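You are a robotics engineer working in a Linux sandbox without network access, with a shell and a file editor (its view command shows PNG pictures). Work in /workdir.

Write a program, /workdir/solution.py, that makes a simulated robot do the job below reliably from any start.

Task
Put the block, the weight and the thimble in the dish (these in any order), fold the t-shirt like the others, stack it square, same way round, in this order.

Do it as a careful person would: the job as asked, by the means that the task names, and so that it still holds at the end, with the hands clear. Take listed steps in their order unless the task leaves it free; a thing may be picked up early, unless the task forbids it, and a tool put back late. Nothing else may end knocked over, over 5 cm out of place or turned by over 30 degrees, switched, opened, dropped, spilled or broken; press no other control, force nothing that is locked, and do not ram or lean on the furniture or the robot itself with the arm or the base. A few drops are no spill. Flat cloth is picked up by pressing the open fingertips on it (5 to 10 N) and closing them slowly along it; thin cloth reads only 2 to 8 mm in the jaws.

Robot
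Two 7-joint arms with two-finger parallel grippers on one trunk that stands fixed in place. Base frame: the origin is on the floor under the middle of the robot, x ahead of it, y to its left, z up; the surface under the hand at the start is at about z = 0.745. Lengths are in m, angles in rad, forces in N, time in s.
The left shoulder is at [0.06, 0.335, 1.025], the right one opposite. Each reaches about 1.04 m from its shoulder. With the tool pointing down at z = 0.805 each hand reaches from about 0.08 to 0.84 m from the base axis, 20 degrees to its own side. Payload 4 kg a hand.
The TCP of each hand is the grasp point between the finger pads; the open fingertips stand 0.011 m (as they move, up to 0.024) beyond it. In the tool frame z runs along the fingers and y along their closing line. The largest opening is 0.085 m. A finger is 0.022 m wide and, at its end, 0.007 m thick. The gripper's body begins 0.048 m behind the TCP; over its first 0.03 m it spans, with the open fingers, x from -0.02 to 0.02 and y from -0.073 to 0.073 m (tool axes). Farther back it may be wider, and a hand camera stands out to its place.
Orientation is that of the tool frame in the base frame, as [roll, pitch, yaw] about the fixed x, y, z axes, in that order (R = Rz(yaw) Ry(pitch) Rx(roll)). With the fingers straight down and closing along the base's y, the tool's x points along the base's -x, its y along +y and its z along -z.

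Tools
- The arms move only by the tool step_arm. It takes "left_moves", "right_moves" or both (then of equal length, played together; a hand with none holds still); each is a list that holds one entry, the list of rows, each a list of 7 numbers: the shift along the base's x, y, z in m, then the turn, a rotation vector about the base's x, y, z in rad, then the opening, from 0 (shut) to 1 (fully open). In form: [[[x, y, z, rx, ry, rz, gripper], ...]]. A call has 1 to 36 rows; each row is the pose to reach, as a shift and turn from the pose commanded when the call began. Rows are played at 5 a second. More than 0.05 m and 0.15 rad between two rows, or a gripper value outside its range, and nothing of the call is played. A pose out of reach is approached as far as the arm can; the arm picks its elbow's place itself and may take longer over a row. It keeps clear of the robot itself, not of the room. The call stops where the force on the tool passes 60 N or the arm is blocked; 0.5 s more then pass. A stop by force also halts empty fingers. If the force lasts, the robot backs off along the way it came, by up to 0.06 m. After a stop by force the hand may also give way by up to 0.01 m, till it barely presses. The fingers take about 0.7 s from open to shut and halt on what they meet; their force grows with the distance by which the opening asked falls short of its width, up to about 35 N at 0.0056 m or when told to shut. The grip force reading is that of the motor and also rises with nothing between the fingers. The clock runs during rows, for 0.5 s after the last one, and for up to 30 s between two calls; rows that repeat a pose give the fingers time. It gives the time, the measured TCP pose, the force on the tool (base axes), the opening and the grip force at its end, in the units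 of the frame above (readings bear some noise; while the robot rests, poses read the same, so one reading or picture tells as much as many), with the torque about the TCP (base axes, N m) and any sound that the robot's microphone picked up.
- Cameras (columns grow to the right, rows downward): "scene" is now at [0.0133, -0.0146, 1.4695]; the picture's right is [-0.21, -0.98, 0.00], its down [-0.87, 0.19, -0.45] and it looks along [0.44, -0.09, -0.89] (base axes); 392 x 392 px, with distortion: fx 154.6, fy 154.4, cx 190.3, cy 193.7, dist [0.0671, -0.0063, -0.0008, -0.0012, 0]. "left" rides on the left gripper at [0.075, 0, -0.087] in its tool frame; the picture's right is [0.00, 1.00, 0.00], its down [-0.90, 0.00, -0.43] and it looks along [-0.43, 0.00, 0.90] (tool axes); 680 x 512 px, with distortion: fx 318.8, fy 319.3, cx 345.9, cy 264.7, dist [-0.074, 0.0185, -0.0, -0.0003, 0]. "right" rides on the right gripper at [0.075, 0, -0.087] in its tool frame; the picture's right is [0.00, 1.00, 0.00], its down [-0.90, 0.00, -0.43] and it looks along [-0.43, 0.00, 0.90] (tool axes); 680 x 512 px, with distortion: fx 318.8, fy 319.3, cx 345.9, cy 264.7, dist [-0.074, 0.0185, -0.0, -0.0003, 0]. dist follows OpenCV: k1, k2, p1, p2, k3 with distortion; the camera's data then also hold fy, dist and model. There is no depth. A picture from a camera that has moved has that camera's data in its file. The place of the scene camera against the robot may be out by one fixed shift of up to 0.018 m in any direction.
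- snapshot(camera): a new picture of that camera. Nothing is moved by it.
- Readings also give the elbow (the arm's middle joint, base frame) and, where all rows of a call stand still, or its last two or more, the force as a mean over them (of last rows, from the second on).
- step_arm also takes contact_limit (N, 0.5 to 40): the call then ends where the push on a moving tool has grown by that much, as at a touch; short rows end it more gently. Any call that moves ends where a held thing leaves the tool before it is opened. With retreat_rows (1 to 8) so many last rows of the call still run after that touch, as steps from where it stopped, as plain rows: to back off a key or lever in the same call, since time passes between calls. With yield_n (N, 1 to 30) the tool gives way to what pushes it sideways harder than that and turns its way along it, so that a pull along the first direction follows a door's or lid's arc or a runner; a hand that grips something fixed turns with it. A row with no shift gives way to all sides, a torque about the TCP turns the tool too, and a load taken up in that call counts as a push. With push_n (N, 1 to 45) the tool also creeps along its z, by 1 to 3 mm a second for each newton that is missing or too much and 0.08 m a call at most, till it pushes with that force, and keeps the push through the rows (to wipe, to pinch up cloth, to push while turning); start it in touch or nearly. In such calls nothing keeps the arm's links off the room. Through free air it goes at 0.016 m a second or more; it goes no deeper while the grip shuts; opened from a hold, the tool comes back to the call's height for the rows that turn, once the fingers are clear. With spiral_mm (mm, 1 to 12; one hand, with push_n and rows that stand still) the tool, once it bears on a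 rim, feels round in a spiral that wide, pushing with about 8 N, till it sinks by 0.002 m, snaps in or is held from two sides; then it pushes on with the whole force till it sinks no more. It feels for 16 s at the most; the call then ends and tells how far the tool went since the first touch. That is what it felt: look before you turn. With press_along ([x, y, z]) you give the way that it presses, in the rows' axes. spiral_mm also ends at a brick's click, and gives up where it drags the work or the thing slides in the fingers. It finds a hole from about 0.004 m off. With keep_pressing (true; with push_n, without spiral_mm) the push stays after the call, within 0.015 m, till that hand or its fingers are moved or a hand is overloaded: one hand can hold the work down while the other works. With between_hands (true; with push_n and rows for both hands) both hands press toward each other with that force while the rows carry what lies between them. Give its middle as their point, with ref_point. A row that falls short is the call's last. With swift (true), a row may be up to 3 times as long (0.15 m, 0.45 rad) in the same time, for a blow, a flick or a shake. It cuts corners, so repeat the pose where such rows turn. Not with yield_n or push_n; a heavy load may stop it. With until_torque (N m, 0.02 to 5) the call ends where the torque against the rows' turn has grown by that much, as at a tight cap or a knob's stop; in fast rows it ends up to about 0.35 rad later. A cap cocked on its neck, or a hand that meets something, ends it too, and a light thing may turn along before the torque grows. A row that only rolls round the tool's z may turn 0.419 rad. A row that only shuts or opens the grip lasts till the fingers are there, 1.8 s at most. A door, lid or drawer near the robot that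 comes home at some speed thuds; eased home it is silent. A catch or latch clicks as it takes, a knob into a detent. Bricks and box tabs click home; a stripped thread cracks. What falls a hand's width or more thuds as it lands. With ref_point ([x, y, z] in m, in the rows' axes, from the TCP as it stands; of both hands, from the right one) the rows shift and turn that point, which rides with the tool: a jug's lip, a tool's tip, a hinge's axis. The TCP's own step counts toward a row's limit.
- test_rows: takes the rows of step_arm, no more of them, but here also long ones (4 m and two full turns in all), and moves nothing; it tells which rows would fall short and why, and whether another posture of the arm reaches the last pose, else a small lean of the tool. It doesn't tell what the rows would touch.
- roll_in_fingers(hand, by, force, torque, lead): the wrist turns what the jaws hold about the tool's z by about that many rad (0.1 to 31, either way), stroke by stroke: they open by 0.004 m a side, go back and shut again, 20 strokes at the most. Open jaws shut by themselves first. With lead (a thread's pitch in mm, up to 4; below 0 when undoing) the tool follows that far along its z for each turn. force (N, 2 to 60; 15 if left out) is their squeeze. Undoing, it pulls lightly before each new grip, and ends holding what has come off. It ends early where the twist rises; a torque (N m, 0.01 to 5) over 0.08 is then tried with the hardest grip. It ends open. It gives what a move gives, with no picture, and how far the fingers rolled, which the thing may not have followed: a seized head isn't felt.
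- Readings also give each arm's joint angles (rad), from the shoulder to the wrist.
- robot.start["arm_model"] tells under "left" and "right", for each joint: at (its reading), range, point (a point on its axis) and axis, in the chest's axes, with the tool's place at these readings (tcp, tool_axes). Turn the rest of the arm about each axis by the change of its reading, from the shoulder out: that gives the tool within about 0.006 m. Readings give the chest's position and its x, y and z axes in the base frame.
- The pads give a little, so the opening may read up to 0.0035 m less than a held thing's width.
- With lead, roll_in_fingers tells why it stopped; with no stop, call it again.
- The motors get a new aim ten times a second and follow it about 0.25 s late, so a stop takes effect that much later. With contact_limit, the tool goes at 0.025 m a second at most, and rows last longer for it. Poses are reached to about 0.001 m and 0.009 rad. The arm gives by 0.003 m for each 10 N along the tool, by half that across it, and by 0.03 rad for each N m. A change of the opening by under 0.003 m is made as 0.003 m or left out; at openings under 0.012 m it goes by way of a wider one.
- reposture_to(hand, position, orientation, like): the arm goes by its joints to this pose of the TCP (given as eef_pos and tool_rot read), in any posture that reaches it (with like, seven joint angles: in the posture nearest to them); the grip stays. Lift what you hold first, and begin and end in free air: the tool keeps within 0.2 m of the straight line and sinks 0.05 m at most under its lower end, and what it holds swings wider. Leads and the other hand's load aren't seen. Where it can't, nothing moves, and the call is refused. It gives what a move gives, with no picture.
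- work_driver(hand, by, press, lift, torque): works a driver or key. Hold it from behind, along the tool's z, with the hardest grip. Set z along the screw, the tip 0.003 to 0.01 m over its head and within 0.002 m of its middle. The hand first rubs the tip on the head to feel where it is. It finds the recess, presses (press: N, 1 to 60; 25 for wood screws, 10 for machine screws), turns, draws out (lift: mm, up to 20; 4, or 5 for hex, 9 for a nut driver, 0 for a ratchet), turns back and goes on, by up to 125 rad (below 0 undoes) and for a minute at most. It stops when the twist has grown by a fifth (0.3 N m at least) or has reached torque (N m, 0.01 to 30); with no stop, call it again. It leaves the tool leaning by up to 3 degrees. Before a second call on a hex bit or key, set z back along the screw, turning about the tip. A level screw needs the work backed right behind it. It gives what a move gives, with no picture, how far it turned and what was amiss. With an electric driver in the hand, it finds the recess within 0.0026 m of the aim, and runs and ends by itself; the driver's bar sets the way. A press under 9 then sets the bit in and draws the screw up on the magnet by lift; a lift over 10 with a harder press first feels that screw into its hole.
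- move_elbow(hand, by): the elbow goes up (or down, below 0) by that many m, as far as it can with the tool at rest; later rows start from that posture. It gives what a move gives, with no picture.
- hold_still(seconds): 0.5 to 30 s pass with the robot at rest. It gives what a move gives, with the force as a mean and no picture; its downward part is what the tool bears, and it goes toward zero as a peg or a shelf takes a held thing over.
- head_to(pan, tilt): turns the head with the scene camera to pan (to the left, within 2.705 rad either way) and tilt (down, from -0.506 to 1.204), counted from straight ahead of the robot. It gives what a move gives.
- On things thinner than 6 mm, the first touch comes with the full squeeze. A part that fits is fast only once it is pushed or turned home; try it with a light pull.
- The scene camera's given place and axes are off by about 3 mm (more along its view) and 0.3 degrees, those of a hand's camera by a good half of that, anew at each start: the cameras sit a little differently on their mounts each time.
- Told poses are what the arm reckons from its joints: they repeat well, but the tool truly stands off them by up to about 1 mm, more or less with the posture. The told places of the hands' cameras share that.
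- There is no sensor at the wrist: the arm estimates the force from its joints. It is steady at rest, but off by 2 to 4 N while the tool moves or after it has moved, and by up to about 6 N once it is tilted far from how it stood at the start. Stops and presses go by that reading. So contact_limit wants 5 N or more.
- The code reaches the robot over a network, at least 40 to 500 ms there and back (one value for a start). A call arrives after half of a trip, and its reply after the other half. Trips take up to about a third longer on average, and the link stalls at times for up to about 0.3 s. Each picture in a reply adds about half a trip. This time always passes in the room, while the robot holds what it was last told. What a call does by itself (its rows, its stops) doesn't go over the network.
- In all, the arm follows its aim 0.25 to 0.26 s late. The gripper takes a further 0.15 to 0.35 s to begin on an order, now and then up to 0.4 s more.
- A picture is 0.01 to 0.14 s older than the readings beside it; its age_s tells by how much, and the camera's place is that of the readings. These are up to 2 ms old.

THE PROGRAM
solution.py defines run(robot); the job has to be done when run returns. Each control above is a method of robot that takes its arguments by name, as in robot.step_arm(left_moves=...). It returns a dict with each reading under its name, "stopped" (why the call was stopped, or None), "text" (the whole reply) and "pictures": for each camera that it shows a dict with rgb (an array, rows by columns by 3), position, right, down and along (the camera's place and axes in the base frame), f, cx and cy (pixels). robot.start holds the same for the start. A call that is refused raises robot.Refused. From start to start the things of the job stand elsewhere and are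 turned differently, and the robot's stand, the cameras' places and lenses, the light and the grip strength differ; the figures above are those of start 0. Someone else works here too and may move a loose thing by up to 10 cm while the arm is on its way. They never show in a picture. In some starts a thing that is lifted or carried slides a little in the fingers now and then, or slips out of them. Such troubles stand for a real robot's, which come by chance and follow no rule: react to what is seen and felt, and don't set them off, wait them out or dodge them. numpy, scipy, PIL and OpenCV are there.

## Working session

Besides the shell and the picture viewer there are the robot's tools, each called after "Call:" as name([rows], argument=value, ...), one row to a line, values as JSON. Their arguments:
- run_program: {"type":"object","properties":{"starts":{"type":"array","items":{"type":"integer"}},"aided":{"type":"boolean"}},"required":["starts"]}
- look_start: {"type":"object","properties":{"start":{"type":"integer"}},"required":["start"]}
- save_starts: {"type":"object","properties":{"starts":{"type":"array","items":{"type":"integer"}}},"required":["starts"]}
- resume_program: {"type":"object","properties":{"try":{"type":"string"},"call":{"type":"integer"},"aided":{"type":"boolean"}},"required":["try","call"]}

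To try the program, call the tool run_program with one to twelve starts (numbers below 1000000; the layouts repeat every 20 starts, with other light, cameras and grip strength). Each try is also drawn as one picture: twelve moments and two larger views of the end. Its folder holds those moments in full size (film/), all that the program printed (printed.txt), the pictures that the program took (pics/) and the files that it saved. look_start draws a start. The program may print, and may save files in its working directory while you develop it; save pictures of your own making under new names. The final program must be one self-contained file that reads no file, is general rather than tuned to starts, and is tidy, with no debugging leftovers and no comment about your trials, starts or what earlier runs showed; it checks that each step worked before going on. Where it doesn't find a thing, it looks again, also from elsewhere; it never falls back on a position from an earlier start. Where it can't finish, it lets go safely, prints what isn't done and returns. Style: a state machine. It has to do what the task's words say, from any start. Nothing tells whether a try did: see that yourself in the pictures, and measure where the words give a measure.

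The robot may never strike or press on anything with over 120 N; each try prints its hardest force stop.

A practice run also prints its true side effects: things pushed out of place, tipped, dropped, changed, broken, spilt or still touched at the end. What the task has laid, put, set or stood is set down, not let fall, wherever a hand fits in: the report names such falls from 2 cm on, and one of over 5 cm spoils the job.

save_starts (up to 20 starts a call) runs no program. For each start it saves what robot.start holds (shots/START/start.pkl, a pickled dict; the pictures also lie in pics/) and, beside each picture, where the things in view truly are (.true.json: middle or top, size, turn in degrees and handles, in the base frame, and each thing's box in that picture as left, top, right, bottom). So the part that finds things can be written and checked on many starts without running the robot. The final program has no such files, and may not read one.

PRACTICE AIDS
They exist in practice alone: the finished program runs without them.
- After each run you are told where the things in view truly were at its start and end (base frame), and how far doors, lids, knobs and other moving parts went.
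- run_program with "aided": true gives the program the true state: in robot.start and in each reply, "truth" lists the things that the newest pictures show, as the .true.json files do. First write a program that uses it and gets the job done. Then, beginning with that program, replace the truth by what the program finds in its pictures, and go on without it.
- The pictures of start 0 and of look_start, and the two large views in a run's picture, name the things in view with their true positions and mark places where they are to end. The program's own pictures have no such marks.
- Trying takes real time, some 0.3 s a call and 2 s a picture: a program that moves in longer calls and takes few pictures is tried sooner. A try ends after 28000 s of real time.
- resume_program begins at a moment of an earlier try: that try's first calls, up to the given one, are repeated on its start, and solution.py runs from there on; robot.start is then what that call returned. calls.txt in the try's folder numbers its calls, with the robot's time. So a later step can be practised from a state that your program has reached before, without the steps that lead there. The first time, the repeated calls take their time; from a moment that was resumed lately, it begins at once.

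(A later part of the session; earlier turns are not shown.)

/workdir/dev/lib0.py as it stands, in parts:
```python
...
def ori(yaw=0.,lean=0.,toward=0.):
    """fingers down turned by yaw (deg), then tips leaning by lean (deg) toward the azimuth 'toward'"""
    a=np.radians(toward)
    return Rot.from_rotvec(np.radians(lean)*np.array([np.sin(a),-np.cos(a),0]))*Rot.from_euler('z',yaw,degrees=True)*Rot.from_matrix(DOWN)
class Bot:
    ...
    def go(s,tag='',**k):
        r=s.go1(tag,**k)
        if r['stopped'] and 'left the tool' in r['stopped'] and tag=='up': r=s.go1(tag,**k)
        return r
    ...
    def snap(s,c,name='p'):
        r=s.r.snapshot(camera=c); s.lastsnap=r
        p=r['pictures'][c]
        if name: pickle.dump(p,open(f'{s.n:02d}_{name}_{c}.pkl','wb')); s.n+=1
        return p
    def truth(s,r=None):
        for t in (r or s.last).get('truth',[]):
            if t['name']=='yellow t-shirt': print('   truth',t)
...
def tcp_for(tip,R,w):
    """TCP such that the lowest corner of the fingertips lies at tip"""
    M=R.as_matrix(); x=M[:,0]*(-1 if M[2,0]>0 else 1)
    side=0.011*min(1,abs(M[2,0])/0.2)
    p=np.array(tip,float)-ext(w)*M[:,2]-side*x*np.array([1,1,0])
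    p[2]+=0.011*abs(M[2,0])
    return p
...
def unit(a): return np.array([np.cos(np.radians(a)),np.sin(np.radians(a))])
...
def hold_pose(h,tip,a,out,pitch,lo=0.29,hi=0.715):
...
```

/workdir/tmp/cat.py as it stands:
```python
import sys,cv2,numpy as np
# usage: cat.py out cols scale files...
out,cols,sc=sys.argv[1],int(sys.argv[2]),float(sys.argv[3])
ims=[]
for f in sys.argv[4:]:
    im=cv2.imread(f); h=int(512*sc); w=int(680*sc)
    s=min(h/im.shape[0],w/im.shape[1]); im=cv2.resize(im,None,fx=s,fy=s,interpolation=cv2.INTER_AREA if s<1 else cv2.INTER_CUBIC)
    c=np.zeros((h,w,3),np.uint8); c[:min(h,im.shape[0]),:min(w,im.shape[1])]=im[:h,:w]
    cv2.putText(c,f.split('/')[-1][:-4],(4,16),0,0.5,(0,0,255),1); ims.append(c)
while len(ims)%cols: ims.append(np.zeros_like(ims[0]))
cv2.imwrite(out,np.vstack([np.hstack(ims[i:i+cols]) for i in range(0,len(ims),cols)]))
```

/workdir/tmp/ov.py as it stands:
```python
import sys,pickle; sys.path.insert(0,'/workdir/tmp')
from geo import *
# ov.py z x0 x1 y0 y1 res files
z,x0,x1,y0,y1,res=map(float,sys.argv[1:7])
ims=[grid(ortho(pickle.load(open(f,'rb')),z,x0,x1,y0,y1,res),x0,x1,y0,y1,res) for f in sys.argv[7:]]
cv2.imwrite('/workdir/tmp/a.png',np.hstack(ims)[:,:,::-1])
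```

Call:
resume_program(try="018_start0", call=76, aided=true)

```text
start 0: the program ran to its end; ended at 171 s after 20 calls; force stops 0; side effects: none; picture: runs/019_start0/film.png
truly, at the start (base frame, m): block middle [0.377, -0.117, 0.766], turned -87.0 degrees; dish top [0.397, 0.173, 0.749], turned -90.0 degrees; weight middle [0.507, -0.207, 0.765], turned 90.0 degrees; thimble middle [0.487, -0.025, 0.761], turned 93.0 degrees; yellow t-shirt middle [0.518, -0.117, 0.747], its own corners (two of the hem, then the upper outer ends) [[0.287, -0.283, 0.747], [0.287, 0.05, 0.747], [0.633, 0.136, 0.748], [0.633, -0.369, 0.748]], the middle of its top edge [0.721, -0.117, 0.747], 100% lying open; dish middle [0.397, 0.173, 0.755], turned -90.0 degrees; folded yellow t-shirt middle [0.424, -0.479, 0.776], turned -98.0 degrees; folded yellow t-shirt middle [0.434, -0.482, 0.755], turned -100.0 degrees
truly, at the end (base frame, m): block middle [0.398, 0.199, 0.766], turned -180.0 degrees; dish top [0.397, 0.176, 0.749], turned -90.0 degrees; weight middle [0.357, 0.145, 0.767], turned 90.0 degrees; yellow t-shirt middle [0.411, -0.474, 0.798], its own corners (two of the hem, then the upper outer ends) [[0.475, -0.391, 0.803], [0.477, -0.533, 0.791], [0.468, -0.443, 0.807], [0.453, -0.514, 0.803]], the middle of its top edge [0.533, -0.486, 0.788], 32% lying open; folded yellow t-shirt middle [0.423, -0.479, 0.776], turned -98.0 degrees; folded yellow t-shirt middle [0.434, -0.482, 0.755], turned -100.0 degrees; dish middle [0.397, 0.176, 0.755], turned -90.0 degrees
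 close l p=[0.5771, -0.0572, 0.7775] e=0 F=[3.2, -0.4, 6.8] w=0.0067 g=26.0
 close r p=[0.5739, -0.1866, 0.7779] e=0 F=[2.2, 0.5, 7.5] w=0.007 g=11.0
[ 0.541 -0.056  0.82 ] 30.0 -10.0 0.588
[ 0.501 -0.055  0.95 ] 30.0 0.0 0.544
[ 0.501 -0.055  1.03 ] 30.0 0.0 0.58
 lift l p=[0.5002, -0.0511, 1.0517] e=5 F=[1.2, -0.7, 0.8] w=0.0063 g=23.4
 lift r p=[0.4942, -0.1868, 1.0515] e=5 F=[1.6, -0.3, -1.4] w=0.0067 g=9.6
[ 0.593 -0.283  1.03 ] 30.0 16.0 0.709
[ 0.572 -0.431  1.03 ] 32.0 38.0 0.712
[carry] t=155.3 real=164 stop=
 carry l p=[0.5544, -0.4247, 1.0461] e=5 F=[0.9, -2.4, 2.2] w=0.0059 g=22.3 el=[0.192, -0.0331, 1.1922] q=[1.248, 1.147, 1.26, 0.522, -1.257, 0.977, 1.196]
 carry r p=[0.5406, -0.561, 1.0489] e=5 F=[1.9, 1.3, 0.3] w=0.0067 g=9.4 el=[0.1539, -0.439, 1.4201] q=[-0.822, 0.353, -0.239, 1.529, -0.311, 0.991, 2.21]
   truth {'name': 'yellow t-shirt', 'centre': [0.563, -0.497, 0.94], 'corners': [[0.517, -0.578, 0.856], [0.563, -0.592, 0.912], [0.593, -0.396, 0.835], [0.54, -0.399, 0.856]], 'top_z': 1.046, 'own_corners': [[0.559, -0.426, 0.844], [0.551, -0.54, 0.844], [0.582, -0.458, 0.893], [0.555, -0.534, 0.889]], 'lies_open': 0.09, 'neck': [0.579, -0.495, 0.817]}
[ 0.567 -0.43   1.005] 32.0 34.0 0.714
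[ 0.523 -0.424  0.955] 30.0 24.0 0.713
[ 0.453 -0.414  0.89 ] 30.0 24.0 0.655
[ 0.364 -0.402  0.82 ] 30.0 14.0 0.623
[ 0.34  -0.399  0.798] 30.0 4.0 0.636
[lay] t=163.2 real=253 stop=
 lay l p=[0.3395, -0.3953, 0.8246] e=1 F=[3.9, -2.3, 5.9] w=0.0059 g=23.2 el=[0.099, -0.06, 1.1779] q=[1.492, 1.185, 1.0, 1.065, -1.428, 1.047, 1.292]
 lay r p=[0.3187, -0.53, 0.821] e=4 F=[2.3, 1.2, 4.1] w=0.007 g=10.6 el=[0.176, -0.479, 1.401] q=[-0.883, 0.466, -0.073, 2.176, -0.265, 0.567, 2.484]
   truth {'name': 'yellow t-shirt', 'centre': [0.411, -0.474, 0.798], 'corners': [[0.304, -0.557, 0.81], [0.514, -0.586, 0.791], [0.53, -0.385, 0.791], [0.324, -0.377, 0.804]], 'top_z': 0.818, 'own_corners': [[0.475, -0.391, 0.803], [0.477, -0.533, 0.791], [0.468, -0.443, 0.807], [0.453, -0.514, 0.803]], 'lies_open': 0.32, 'neck': [0.533, -0.486, 0.788]}
```

```bash
cd /workdir; python3 tmp/cat.py tmp/a.png 3 0.8 $(ls runs/019_start0/pics/*.png | tail -9); tail -1 runs/019_start0/calls.txt
```

```text
96 170.8 s snapshot
```

View /workdir/tmp/a.png

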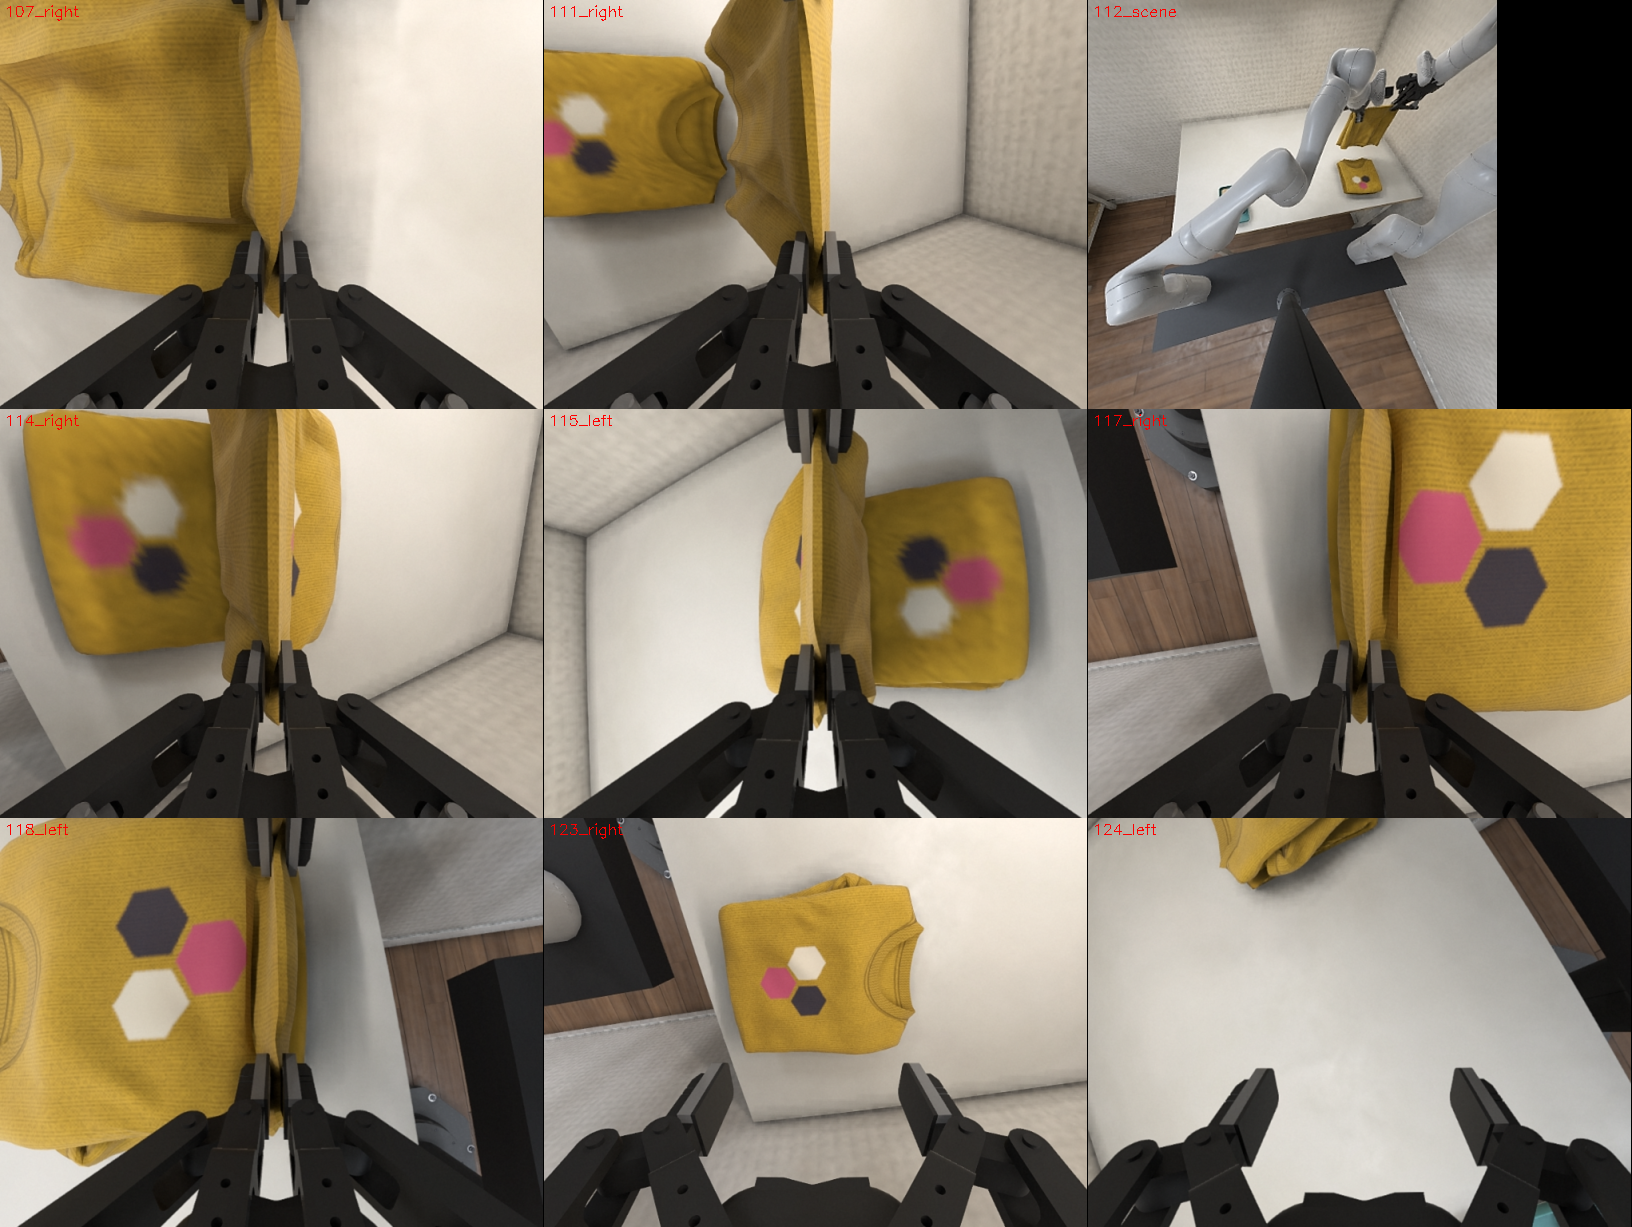

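```bash
cd /workdir; python3 tmp/ov.py 0.80 0.27 0.6 -0.65 -0.32 0.0005 $(ls runs/019_start0/*top_right.pkl | tail -1); python3 - <<'E'
import cv2,numpy as np
a=cv2.imread('tmp/a.png'); b=cv2.imread('runs/019_start0/pics/112_scene.png')[70:200,230:340]; b=cv2.resize(b,None,fx=660/130,fy=660/130,interpolation=cv2.INTER_CUBIC)
c=cv2.imread('runs/019_start0/pics/124_left.png')[0:130,140:400]; c=cv2.resize(c,None,fx=3,fy=3,interpolation=cv2.INTER_CUBIC); c=np.vstack([c,np.zeros((660-390,780,3),np.uint8)])
cv2.imwrite('tmp/a.png',np.hstack([a[:660],b[:660],c]))
E
```

```text
(no output)
```

View /workdir/tmp/a.png

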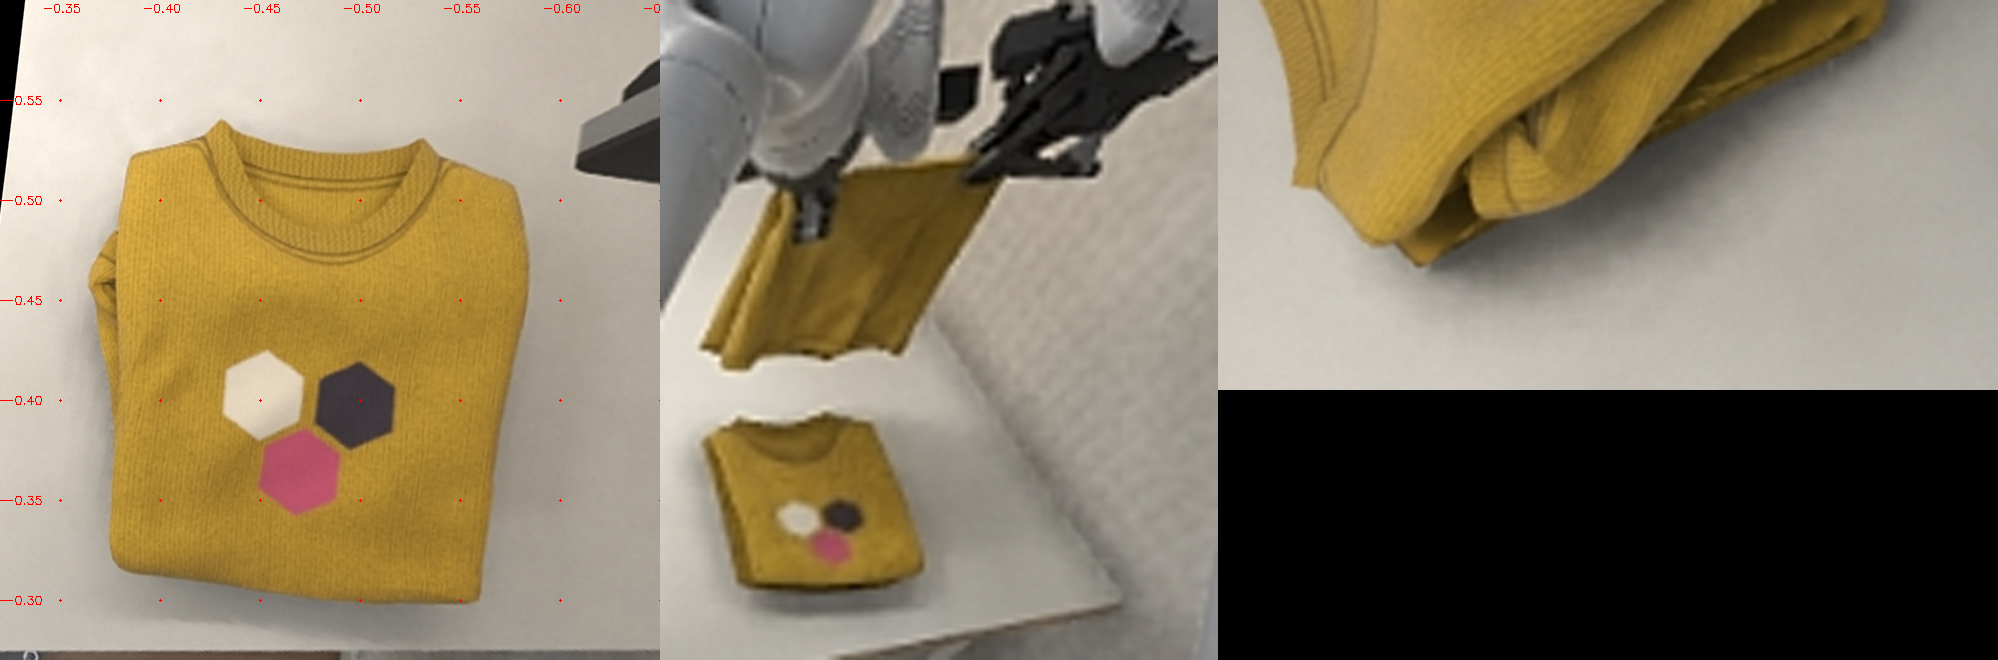

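```bash
cd /workdir; cat runs/019_start0/calls.txt | tail -21; cat > dev/e17.py <<'E'
def run(robot):
    b=Bot(robot); A=-8; u=unit(A); v=unit(A+90); P=np.array([0.424,-0.479])
    out={'left':30,'right':10}; half=0.068; G=out
    for h in G: b.grip[h]=0.
    def at(c,z,a,pitch):
        o={}
        for h,sg in (('left',1),('right',-1)):
            tip=np.array([*(c+unit(a+90)*sg*half),z]); R,oo,pp,d=hold_pose(h,tip,a,out[h],pitch)
            o[h]=(tcp_for(tip,R,0),R,0.)
        return o
    def move(tag,W,**k): b.go(tag,**{h:[w[h] for w in W] for h in G},**k)
    move('carry',[at(P+u*0.16,1.02,A,30),at(P+u*0.16,0.96,A,30)],step=0.02,hold=2)
    b.snap('right'); b.snap('scene'); b.truth(b.lastsnap)
    move('lay',[at(P+u*0.10,0.945,A,30),at(P+u*0.05,0.92,A,30)],step=0.015)
    b.snap('right'); b.snap('left'); b.truth(b.lastsnap)
    move('lay',[at(P,0.875,A,25),at(P-u*0.04,0.835,A,20),at(P-u*0.085,0.803,A,10)],step=0.015,hold=2)
    b.snap('right'); b.snap('left')
    b.go('open',**{h:[(None,None,0.25)] for h in G},hold=2)
    b.go('sweep',step=0.012,**{h:[(b.pos[h]+[*(-u*0.02),0.02],None,0.35)] for h in G})
    up=np.array([0.0,0,0.05])
    b.go('up',left=[(b.pos['left']+up,),([0.45,-0.25,0.85],ori(180,50,-90),1)],right=[(b.pos['right']+up,),([0.42,-0.47,1.02],ori(-98),1)],hold=2)
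    b.snap('right','top'); b.snap('left'); b.truth(b.lastsnap)
E
cat dev/lib0.py dev/e17.py > solution.py
```

```text
76 138.5 s snapshot
77 140.4 s step_arm
78 142.2 s step_arm
79 143.8 s step_arm
80 146.3 s step_arm
81 146.4 s snapshot
82 150.4 s step_arm
83 155.3 s step_arm
84 155.4 s snapshot
85 155.6 s snapshot
86 159.5 s step_arm
87 159.6 s snapshot
88 159.8 s snapshot
89 163.2 s step_arm
90 163.3 s snapshot
91 163.4 s snapshot
92 166.1 s step_arm
93 167.3 s step_arm
94 170.6 s step_arm
95 170.7 s snapshot
96 170.8 s snapshot
```

Call:
resume_program(try="019_start0", call=83, aided=true)

```text
start 0: the program ran to its end; ended at 173 s after 14 calls; force stops 0; side effects: none; picture: runs/020_start0/film.png
truly, at the start (base frame, m): block middle [0.377, -0.117, 0.766], turned -87.0 degrees; dish top [0.397, 0.173, 0.749], turned -90.0 degrees; weight middle [0.507, -0.207, 0.765], turned 90.0 degrees; thimble middle [0.487, -0.025, 0.761], turned 93.0 degrees; yellow t-shirt middle [0.518, -0.117, 0.747], its own corners (two of the hem, then the upper outer ends) [[0.287, -0.283, 0.747], [0.287, 0.05, 0.747], [0.633, 0.136, 0.748], [0.633, -0.369, 0.748]], the middle of its top edge [0.721, -0.117, 0.747], 100% lying open; dish middle [0.397, 0.173, 0.755], turned -90.0 degrees; folded yellow t-shirt middle [0.424, -0.479, 0.776], turned -98.0 degrees; folded yellow t-shirt middle [0.434, -0.482, 0.755], turned -100.0 degrees
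truly, at the end (base frame, m): block middle [0.398, 0.199, 0.766], turned -180.0 degrees; dish top [0.397, 0.176, 0.749], turned -90.0 degrees; weight middle [0.357, 0.145, 0.767], turned 90.0 degrees; yellow t-shirt middle [0.419, -0.476, 0.798], its own corners (two of the hem, then the upper outer ends) [[0.516, -0.413, 0.797], [0.5, -0.535, 0.79], [0.477, -0.443, 0.804], [0.465, -0.515, 0.802]], the middle of its top edge [0.542, -0.488, 0.785], 30% lying open; folded yellow t-shirt middle [0.424, -0.479, 0.776], turned -98.0 degrees; folded yellow t-shirt middle [0.434, -0.482, 0.755], turned -100.0 degrees; dish middle [0.397, 0.176, 0.755], turned -90.0 degrees
   truth {'name': 'yellow t-shirt', 'centre': [0.586, -0.5, 0.874], 'corners': [[0.543, -0.579, 0.789], [0.59, -0.595, 0.834], [0.62, -0.401, 0.77], [0.558, -0.401, 0.792]], 'top_z': 0.981, 'own_corners': [[0.58, -0.427, 0.778], [0.577, -0.542, 0.778], [0.601, -0.462, 0.824], [0.581, -0.534, 0.821]], 'lies_open': 0.09, 'neck': [0.597, -0.498, 0.754]}
   truth {'name': 'yellow t-shirt', 'centre': [0.505, -0.489, 0.843], 'corners': [[0.457, -0.581, 0.934], [0.56, -0.585, 0.758], [0.573, -0.396, 0.75], [0.479, -0.396, 0.932]], 'top_z': 0.942, 'own_corners': [[0.553, -0.426, 0.765], [0.54, -0.542, 0.766], [0.543, -0.455, 0.802], [0.519, -0.525, 0.798]], 'lies_open': 0.17, 'neck': [0.577, -0.496, 0.747]}
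   truth {'name': 'yellow t-shirt', 'centre': [0.419, -0.476, 0.798], 'corners': [[0.311, -0.558, 0.808], [0.519, -0.587, 0.785], [0.537, -0.386, 0.791], [0.328, -0.388, 0.812]], 'top_z': 0.821, 'own_corners': [[0.516, -0.413, 0.797], [0.5, -0.535, 0.79], [0.477, -0.443, 0.804], [0.465, -0.515, 0.802]], 'lies_open': 0.3, 'neck': [0.542, -0.488, 0.785]}
```

```bash
cd /workdir; python3 tmp/ov.py 0.80 0.27 0.6 -0.65 -0.32 0.0005 $(ls runs/020_start0/*top_right.pkl | tail -1); cp tmp/a.png tmp/b.png; python3 tmp/cat.py tmp/a.png 3 0.8 $(ls runs/020_start0/pics/*.png | tail -8) tmp/b.png; tail -1 runs/020_start0/calls.txt
```

```text
97 173.1 s snapshot
```

View /workdir/tmp/a.png

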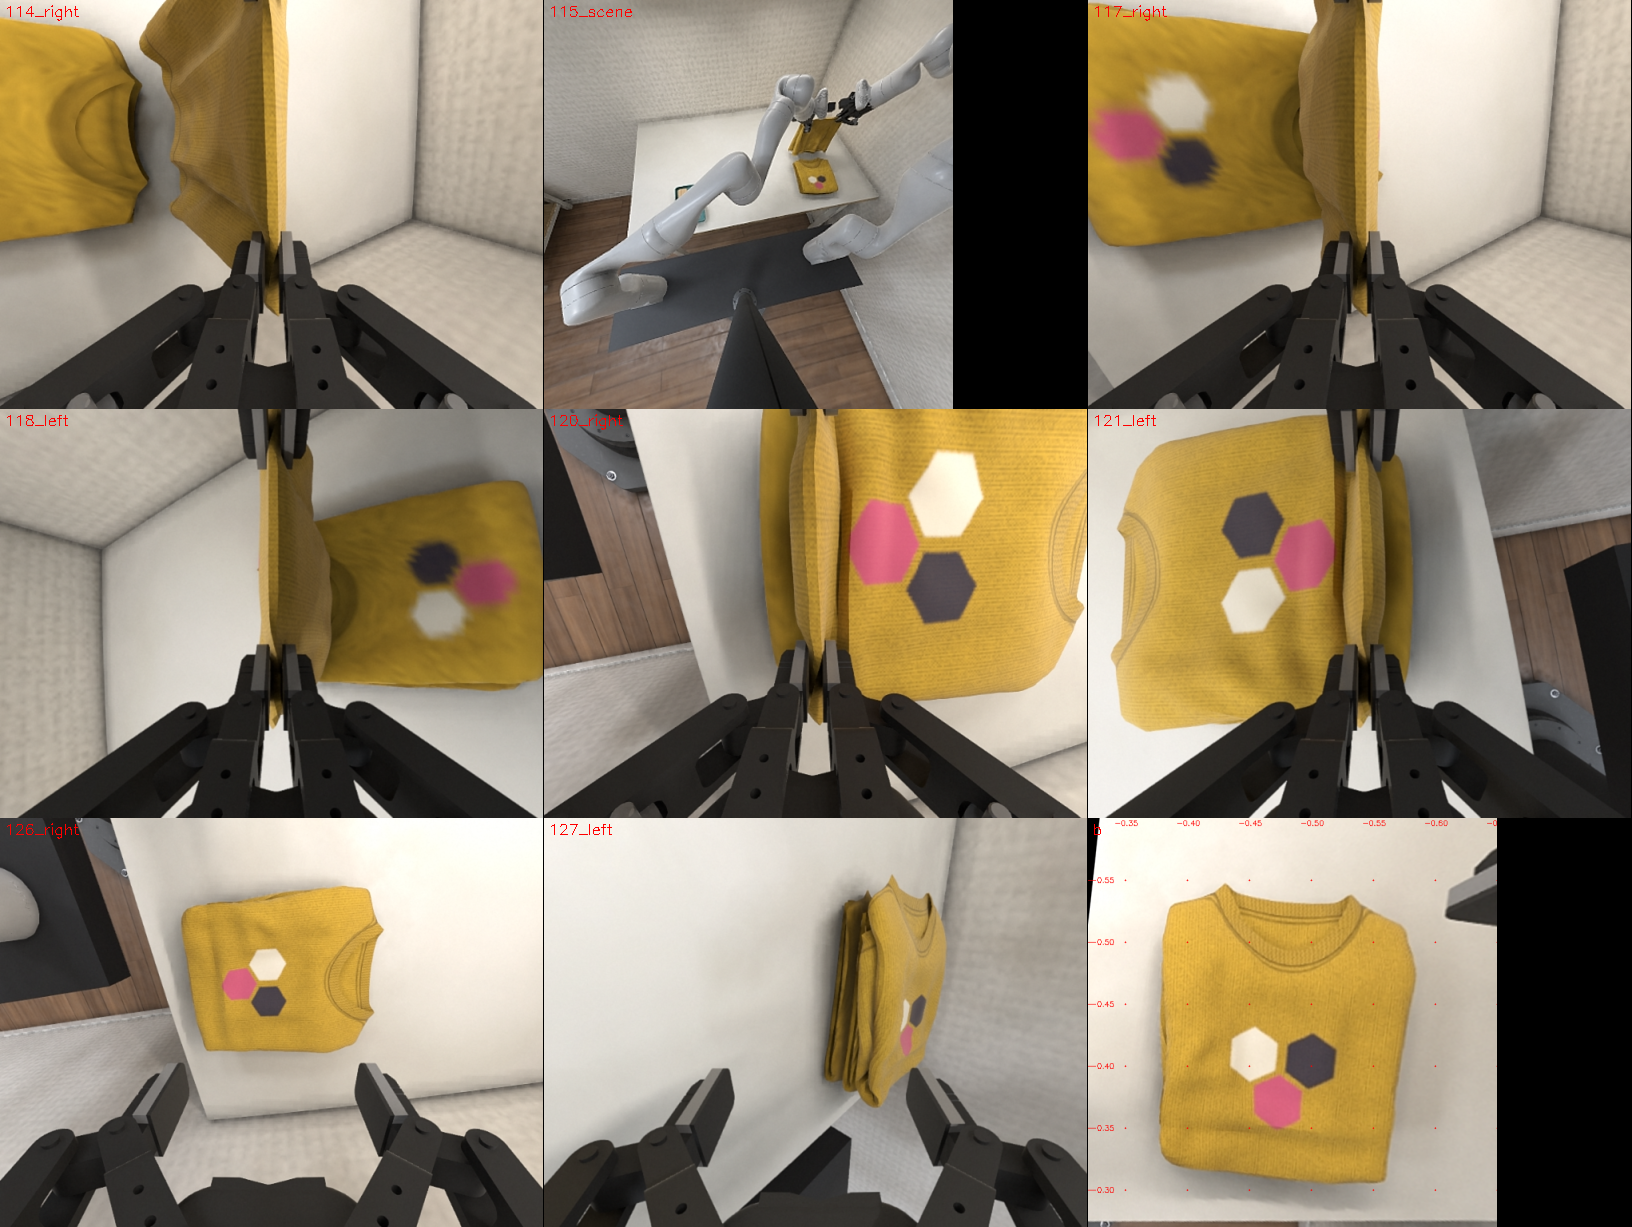

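```bash
cd /workdir; python3 tmp/cat.py tmp/a.png 5 0.56 $(for i in $(seq 0 19); do echo shots/$i/pics/000_right.png; done); cat shots/3/pics/000_right.json; python3 -c "
import pickle
s=pickle.load(open('shots/3/start.pkl','rb')); print([k for k in s]); print({k:v for k,v in s['pictures']['scene'].items() if k!='rgb'})"
```

```text
{"position": [0.4076, -0.2516, 1.1019], "right": [0.0011, 1.0, 0.0003], "down": [0.9028, -0.0012, 0.4302], "along": [0.4302, -0.0003, -0.9028], "f": 318.8, "cx": 345.9, "cy": 264.7, "fy": 319.3, "dist": [-0.074, 0.0185, -0.0, -0.0003, 0], "model": "radial", "age_s": 0.105}['stopped', 'text', 'time_s', 'left_eef_pos', 'left_tool_rot', 'left_contact_force', 'left_wrist_torque', 'left_grip_width', 'left_grasp_force', 'left_joint angles', 'left_elbow', 'right_eef_pos', 'right_tool_rot', 'right_contact_force', 'right_wrist_torque', 'right_grip_width', 'right_grasp_force', 'right_joint angles', 'right_elbow', 'chest position', 'chest axes', 'head pan, tilt', 'pictures', 'arm_model']
{'position': array([ 0.0114, -0.0208,  1.4693]), 'right': array([-0.2952, -0.9554,  0.    ]), 'down': array([-0.8552,  0.2642, -0.4459]), 'along': array([ 0.426 , -0.1316, -0.8951]), 'f': 169.8, 'cx': 190.3, 'cy': 193.7, 'fy': 169.5, 'dist': array([ 0.0671, -0.0063, -0.0008, -0.0012,  0.    ]), 'model': 'radial', 'age_s': 0.1}
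```

View /workdir/tmp/a.png

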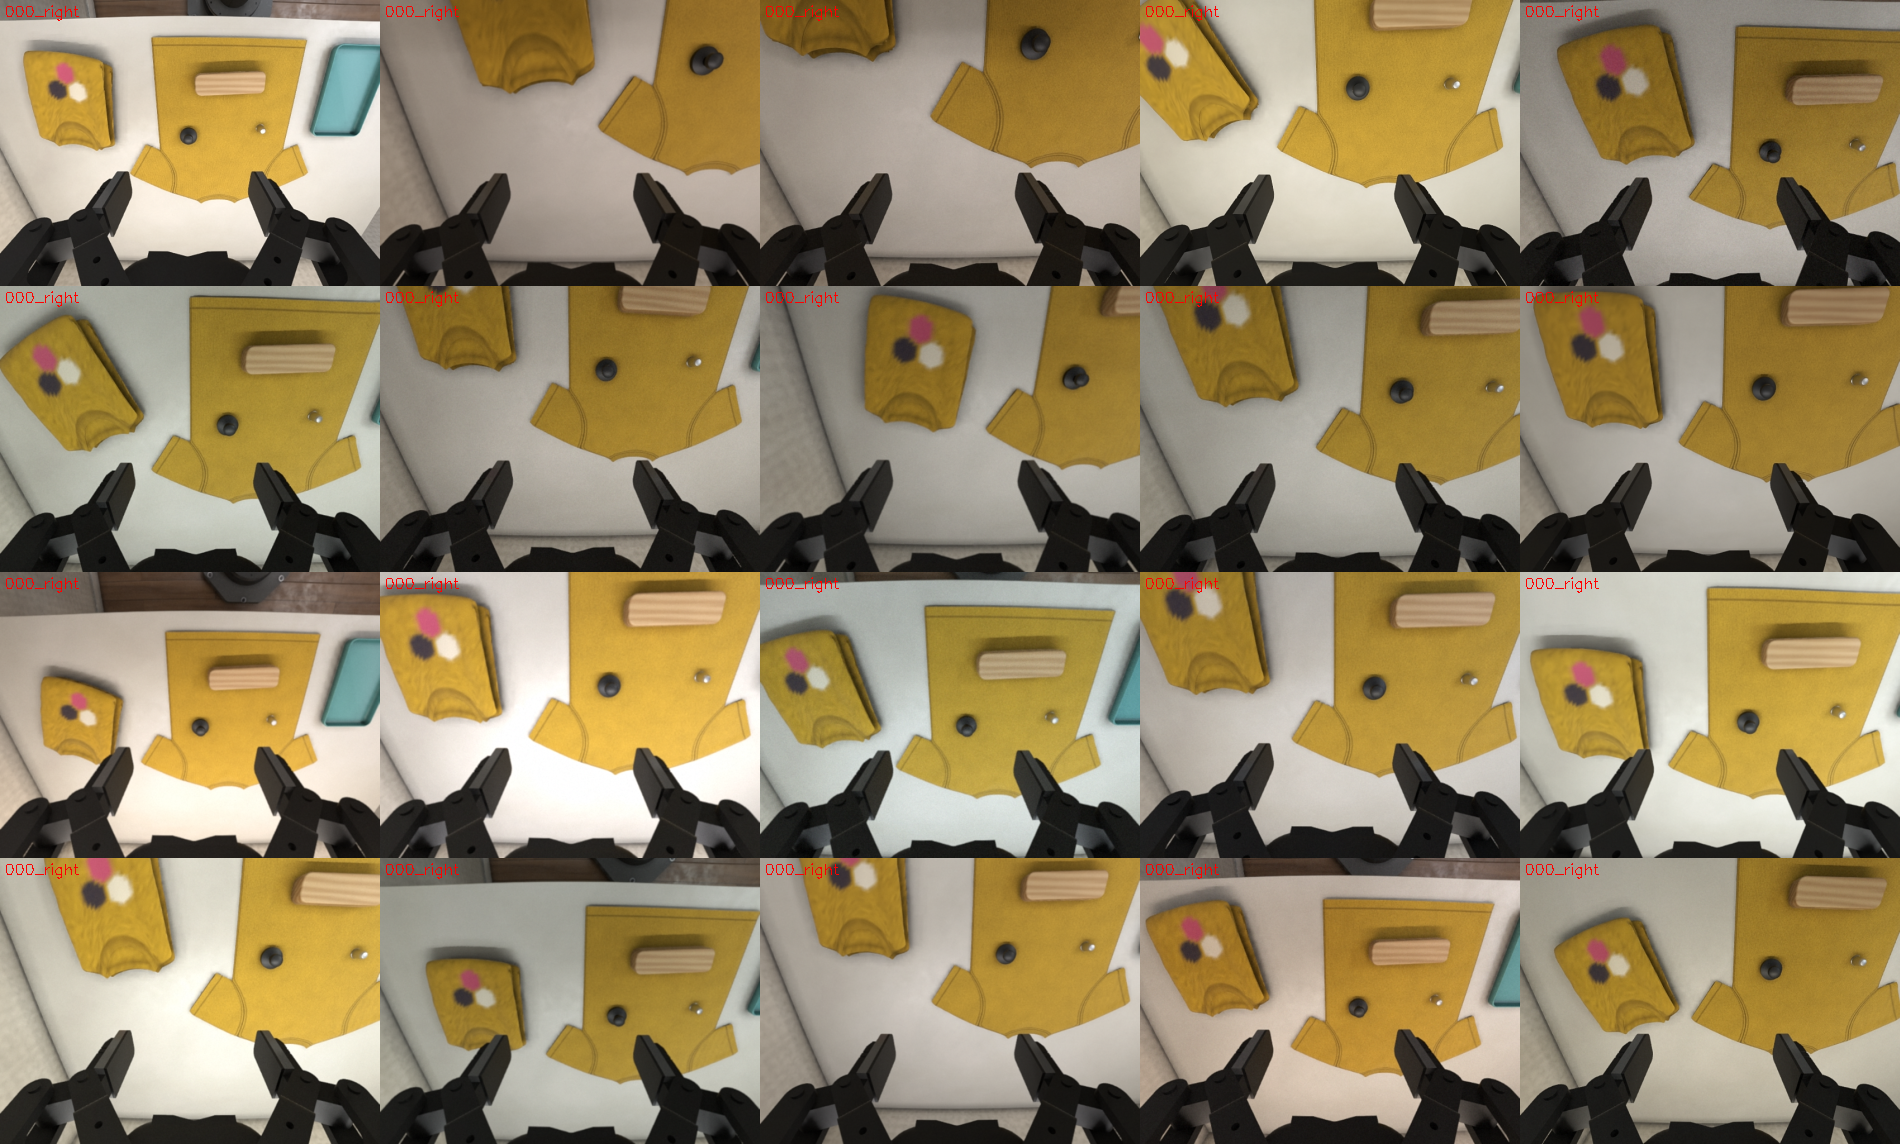

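```bash
cd /workdir; cat dev/e1.py; ls runs/003_start0/pics runs/002_start10/pics | grep png; python3 tmp/cat.py tmp/a.png 3 0.9 $(ls runs/003_start0/pics/*.png | head -12 | tail -9)
```

```text
def run(robot):
    b=Bot(robot)
    T=robot.start['truth']; print(T)
    if isinstance(T,dict): T=T['things']
    th={t['name']:t for t in T if 'centre' in t}
    blk=np.array(th['block']['centre']); dish=np.array(th['dish']['centre']); w=np.array(th['weight']['centre']); tb=np.array(th['thimble']['centre'])
    r=b.go('above',left=[([blk[0],blk[1],0.90],ori(93),1)],right=[([0.45,-0.45,1.05],ori(-45))])
    print(r['text']); print(r.keys())
    b.snap('left'); b.log('snap'); print(b.lastsnap['text']); print(b.lastsnap.keys())
    b.go('down',left=[([blk[0],blk[1],0.777],)],step=0.03)
    b.go('close',left=[(None,None,0.0)])
    b.go('carry',left=[([blk[0],blk[1],0.84],),([dish[0],dish[1]+0.025,0.84],ori(0)),([dish[0],dish[1]+0.025,0.79],)])
    b.go('set',left=[([dish[0],dish[1]+0.025,0.77],)],step=0.004,kw=dict(contact_limit=6))
    print(b.last['text'])
    b.go('open',left=[(None,None,0.68)],hold=2)
    b.go('up',left=[([dish[0],dish[1]+0.025,0.9],),([tb[0],tb[1],0.86],ori(90),0.7)])
    b.snap('left')
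    b.go('down',left=[([tb[0],tb[1],0.775],None,0.6)],step=0.03)
    b.go('close',left=[(None,None,0.0)])
    b.go('carry',left=[([tb[0],tb[1],0.84],),([dish[0]+0.045,dish[1]-0.03,0.84],),([dish[0]+0.045,dish[1]-0.03,0.785],)])
    b.snap('left')
    b.go('set',left=[([dish[0]+0.045,dish[1]-0.03,0.77],)],step=0.004,kw=dict(contact_limit=6))
    b.go('open',left=[(None,None,0.42)],hold=2)
    b.go('up',left=[([dish[0]+0.045,dish[1]-0.03,0.9],),([0.45,0.35,1.0],ori(45),1)],right=[(None,),([w[0],w[1],0.86],ori(-90),1)])
    b.snap('right')
    b.go('down',right=[([w[0],w[1],0.775],None,1)],step=0.03)
    b.snap('right')
    b.go('close',right=[(None,None,0.0)])
    b.go('carry',right=[([w[0],w[1],0.85],),([dish[0]-0.04,dish[1]-0.028,0.85],),([dish[0]-0.04,dish[1]-0.028,0.788],)])
    b.snap('right')
    b.go('set',right=[([dish[0]-0.04,dish[1]-0.028,0.77],)],step=0.004,kw=dict(contact_limit=6))
    b.go('open',right=[(None,None,0.7)],hold=2)
    b.go('up',right=[([dish[0]-0.04,dish[1]-0.028,0.9],),([0.45,-0.15,1.08],ori(0),1)])
    b.snap('right'); b.truth(b.lastsnap)
000_left.png
000_right.png
000_scene.png
000_left.png
000_right.png
000_scene.png
002_left.png
012_left.png
017_left.png
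022_right.png
024_right.png
028_right.png
033_right.png
```

View /workdir/tmp/a.png

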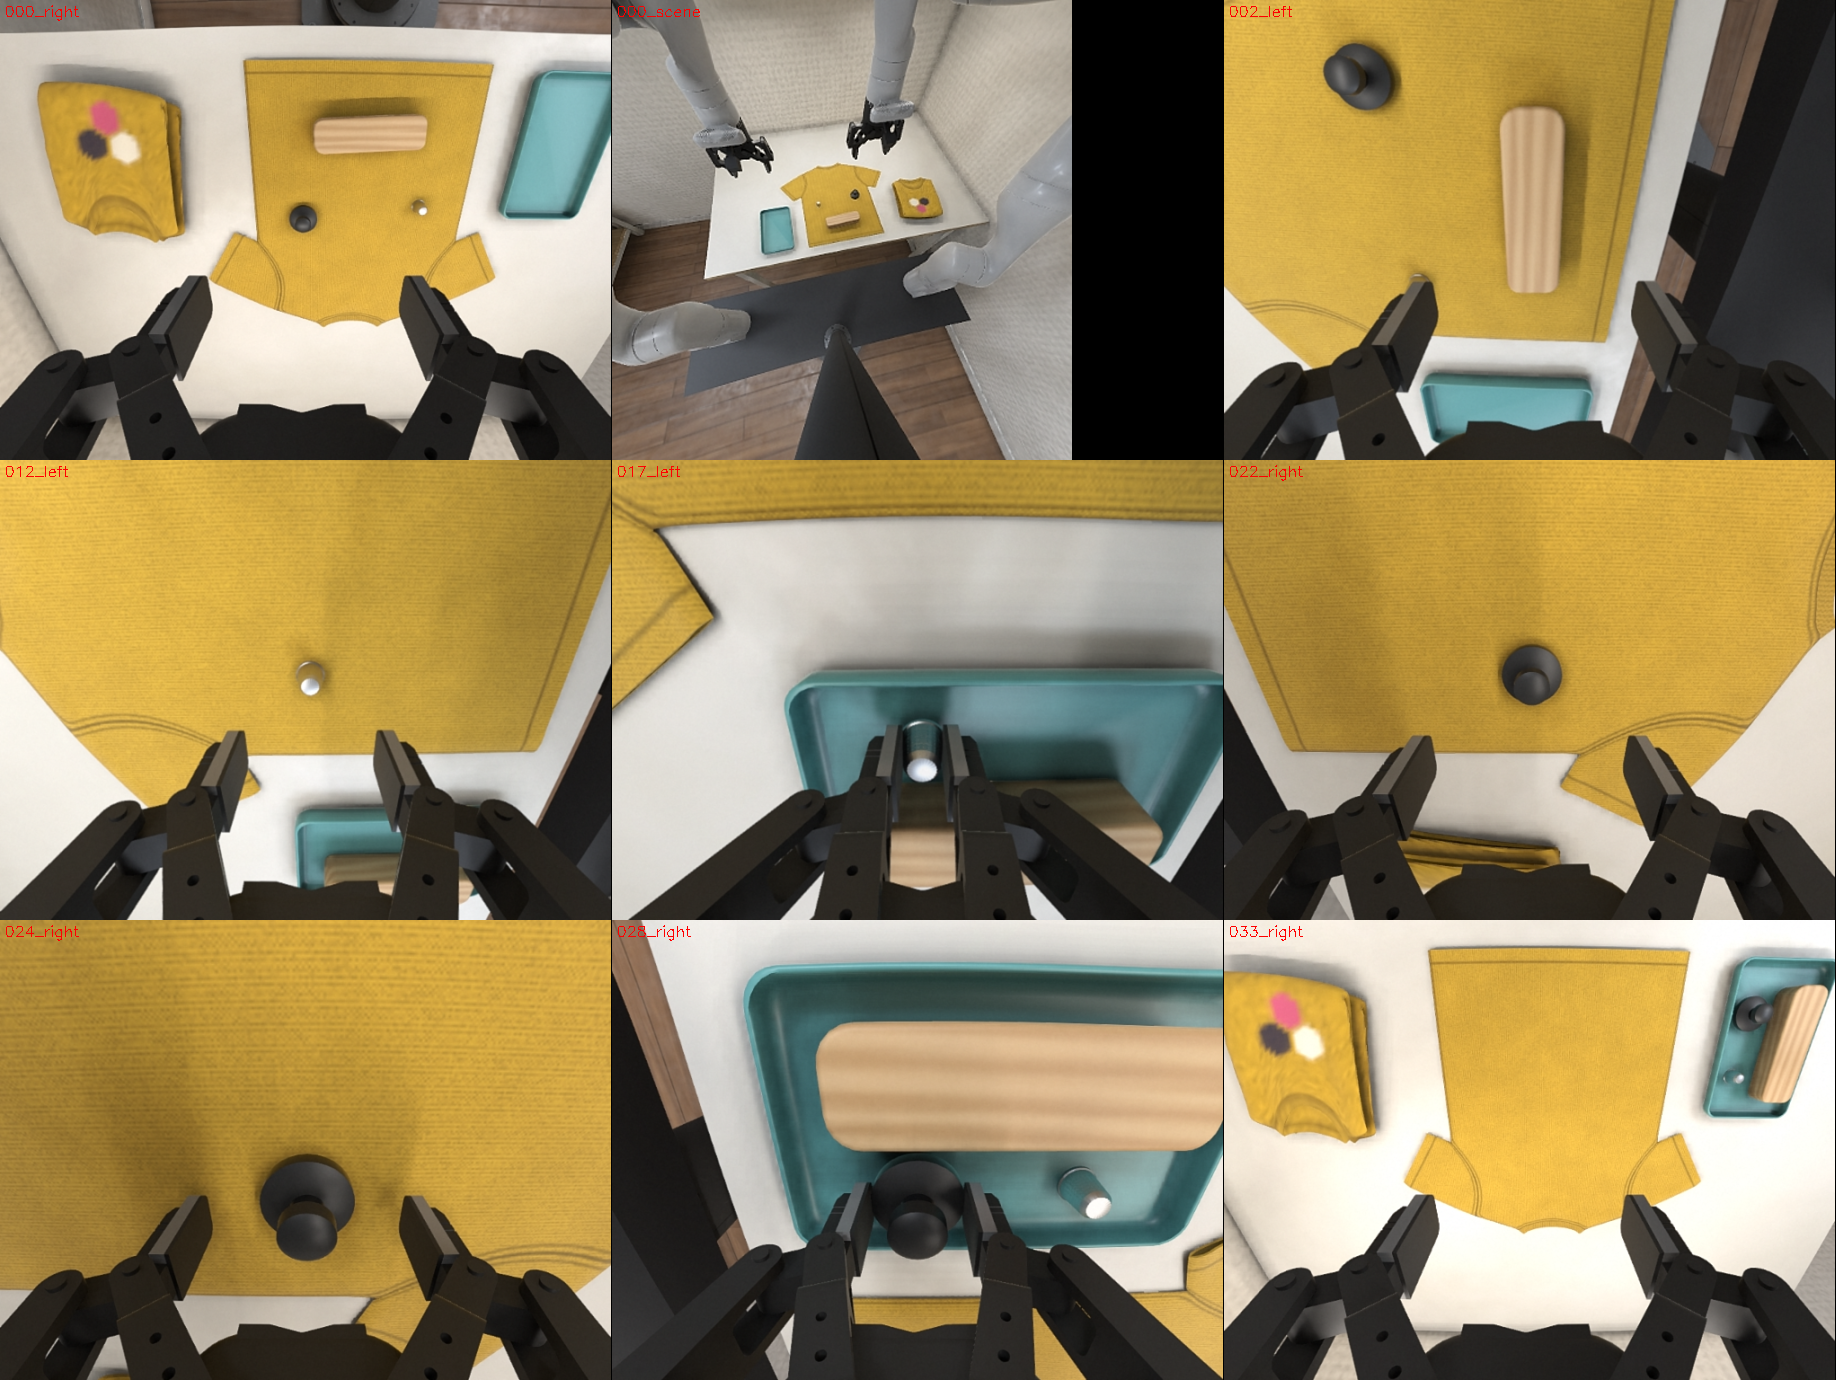

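Call:
save_starts(starts=[30,50,70,21,41,27,34,39,126,208,316,423])

```text
shots/30: start.pkl, pics/000_scene.true.json, pics/000_right.true.json, pics/000_left.true.json
shots/50: start.pkl, pics/000_scene.true.json, pics/000_right.true.json, pics/000_left.true.json
shots/70: start.pkl, pics/000_scene.true.json, pics/000_right.true.json, pics/000_left.true.json
shots/21: start.pkl, pics/000_scene.true.json, pics/000_right.true.json, pics/000_left.true.json
shots/41: start.pkl, pics/000_scene.true.json, pics/000_right.true.json, pics/000_left.true.json
shots/27: start.pkl, pics/000_scene.true.json, pics/000_right.true.json, pics/000_left.true.json
shots/34: start.pkl, pics/000_scene.true.json, pics/000_right.true.json, pics/000_left.true.json
shots/39: start.pkl, pics/000_scene.true.json, pics/000_right.true.json, pics/000_left.true.json
shots/126: start.pkl, pics/000_scene.true.json, pics/000_right.true.json, pics/000_left.true.json
shots/208: start.pkl, pics/000_scene.true.json, pics/000_right.true.json, pics/000_left.true.json
shots/316: start.pkl, pics/000_scene.true.json, pics/000_right.true.json, pics/000_left.true.json
shots/423: start.pkl, pics/000_scene.true.json, pics/000_right.true.json, pics/000_left.true.json
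```

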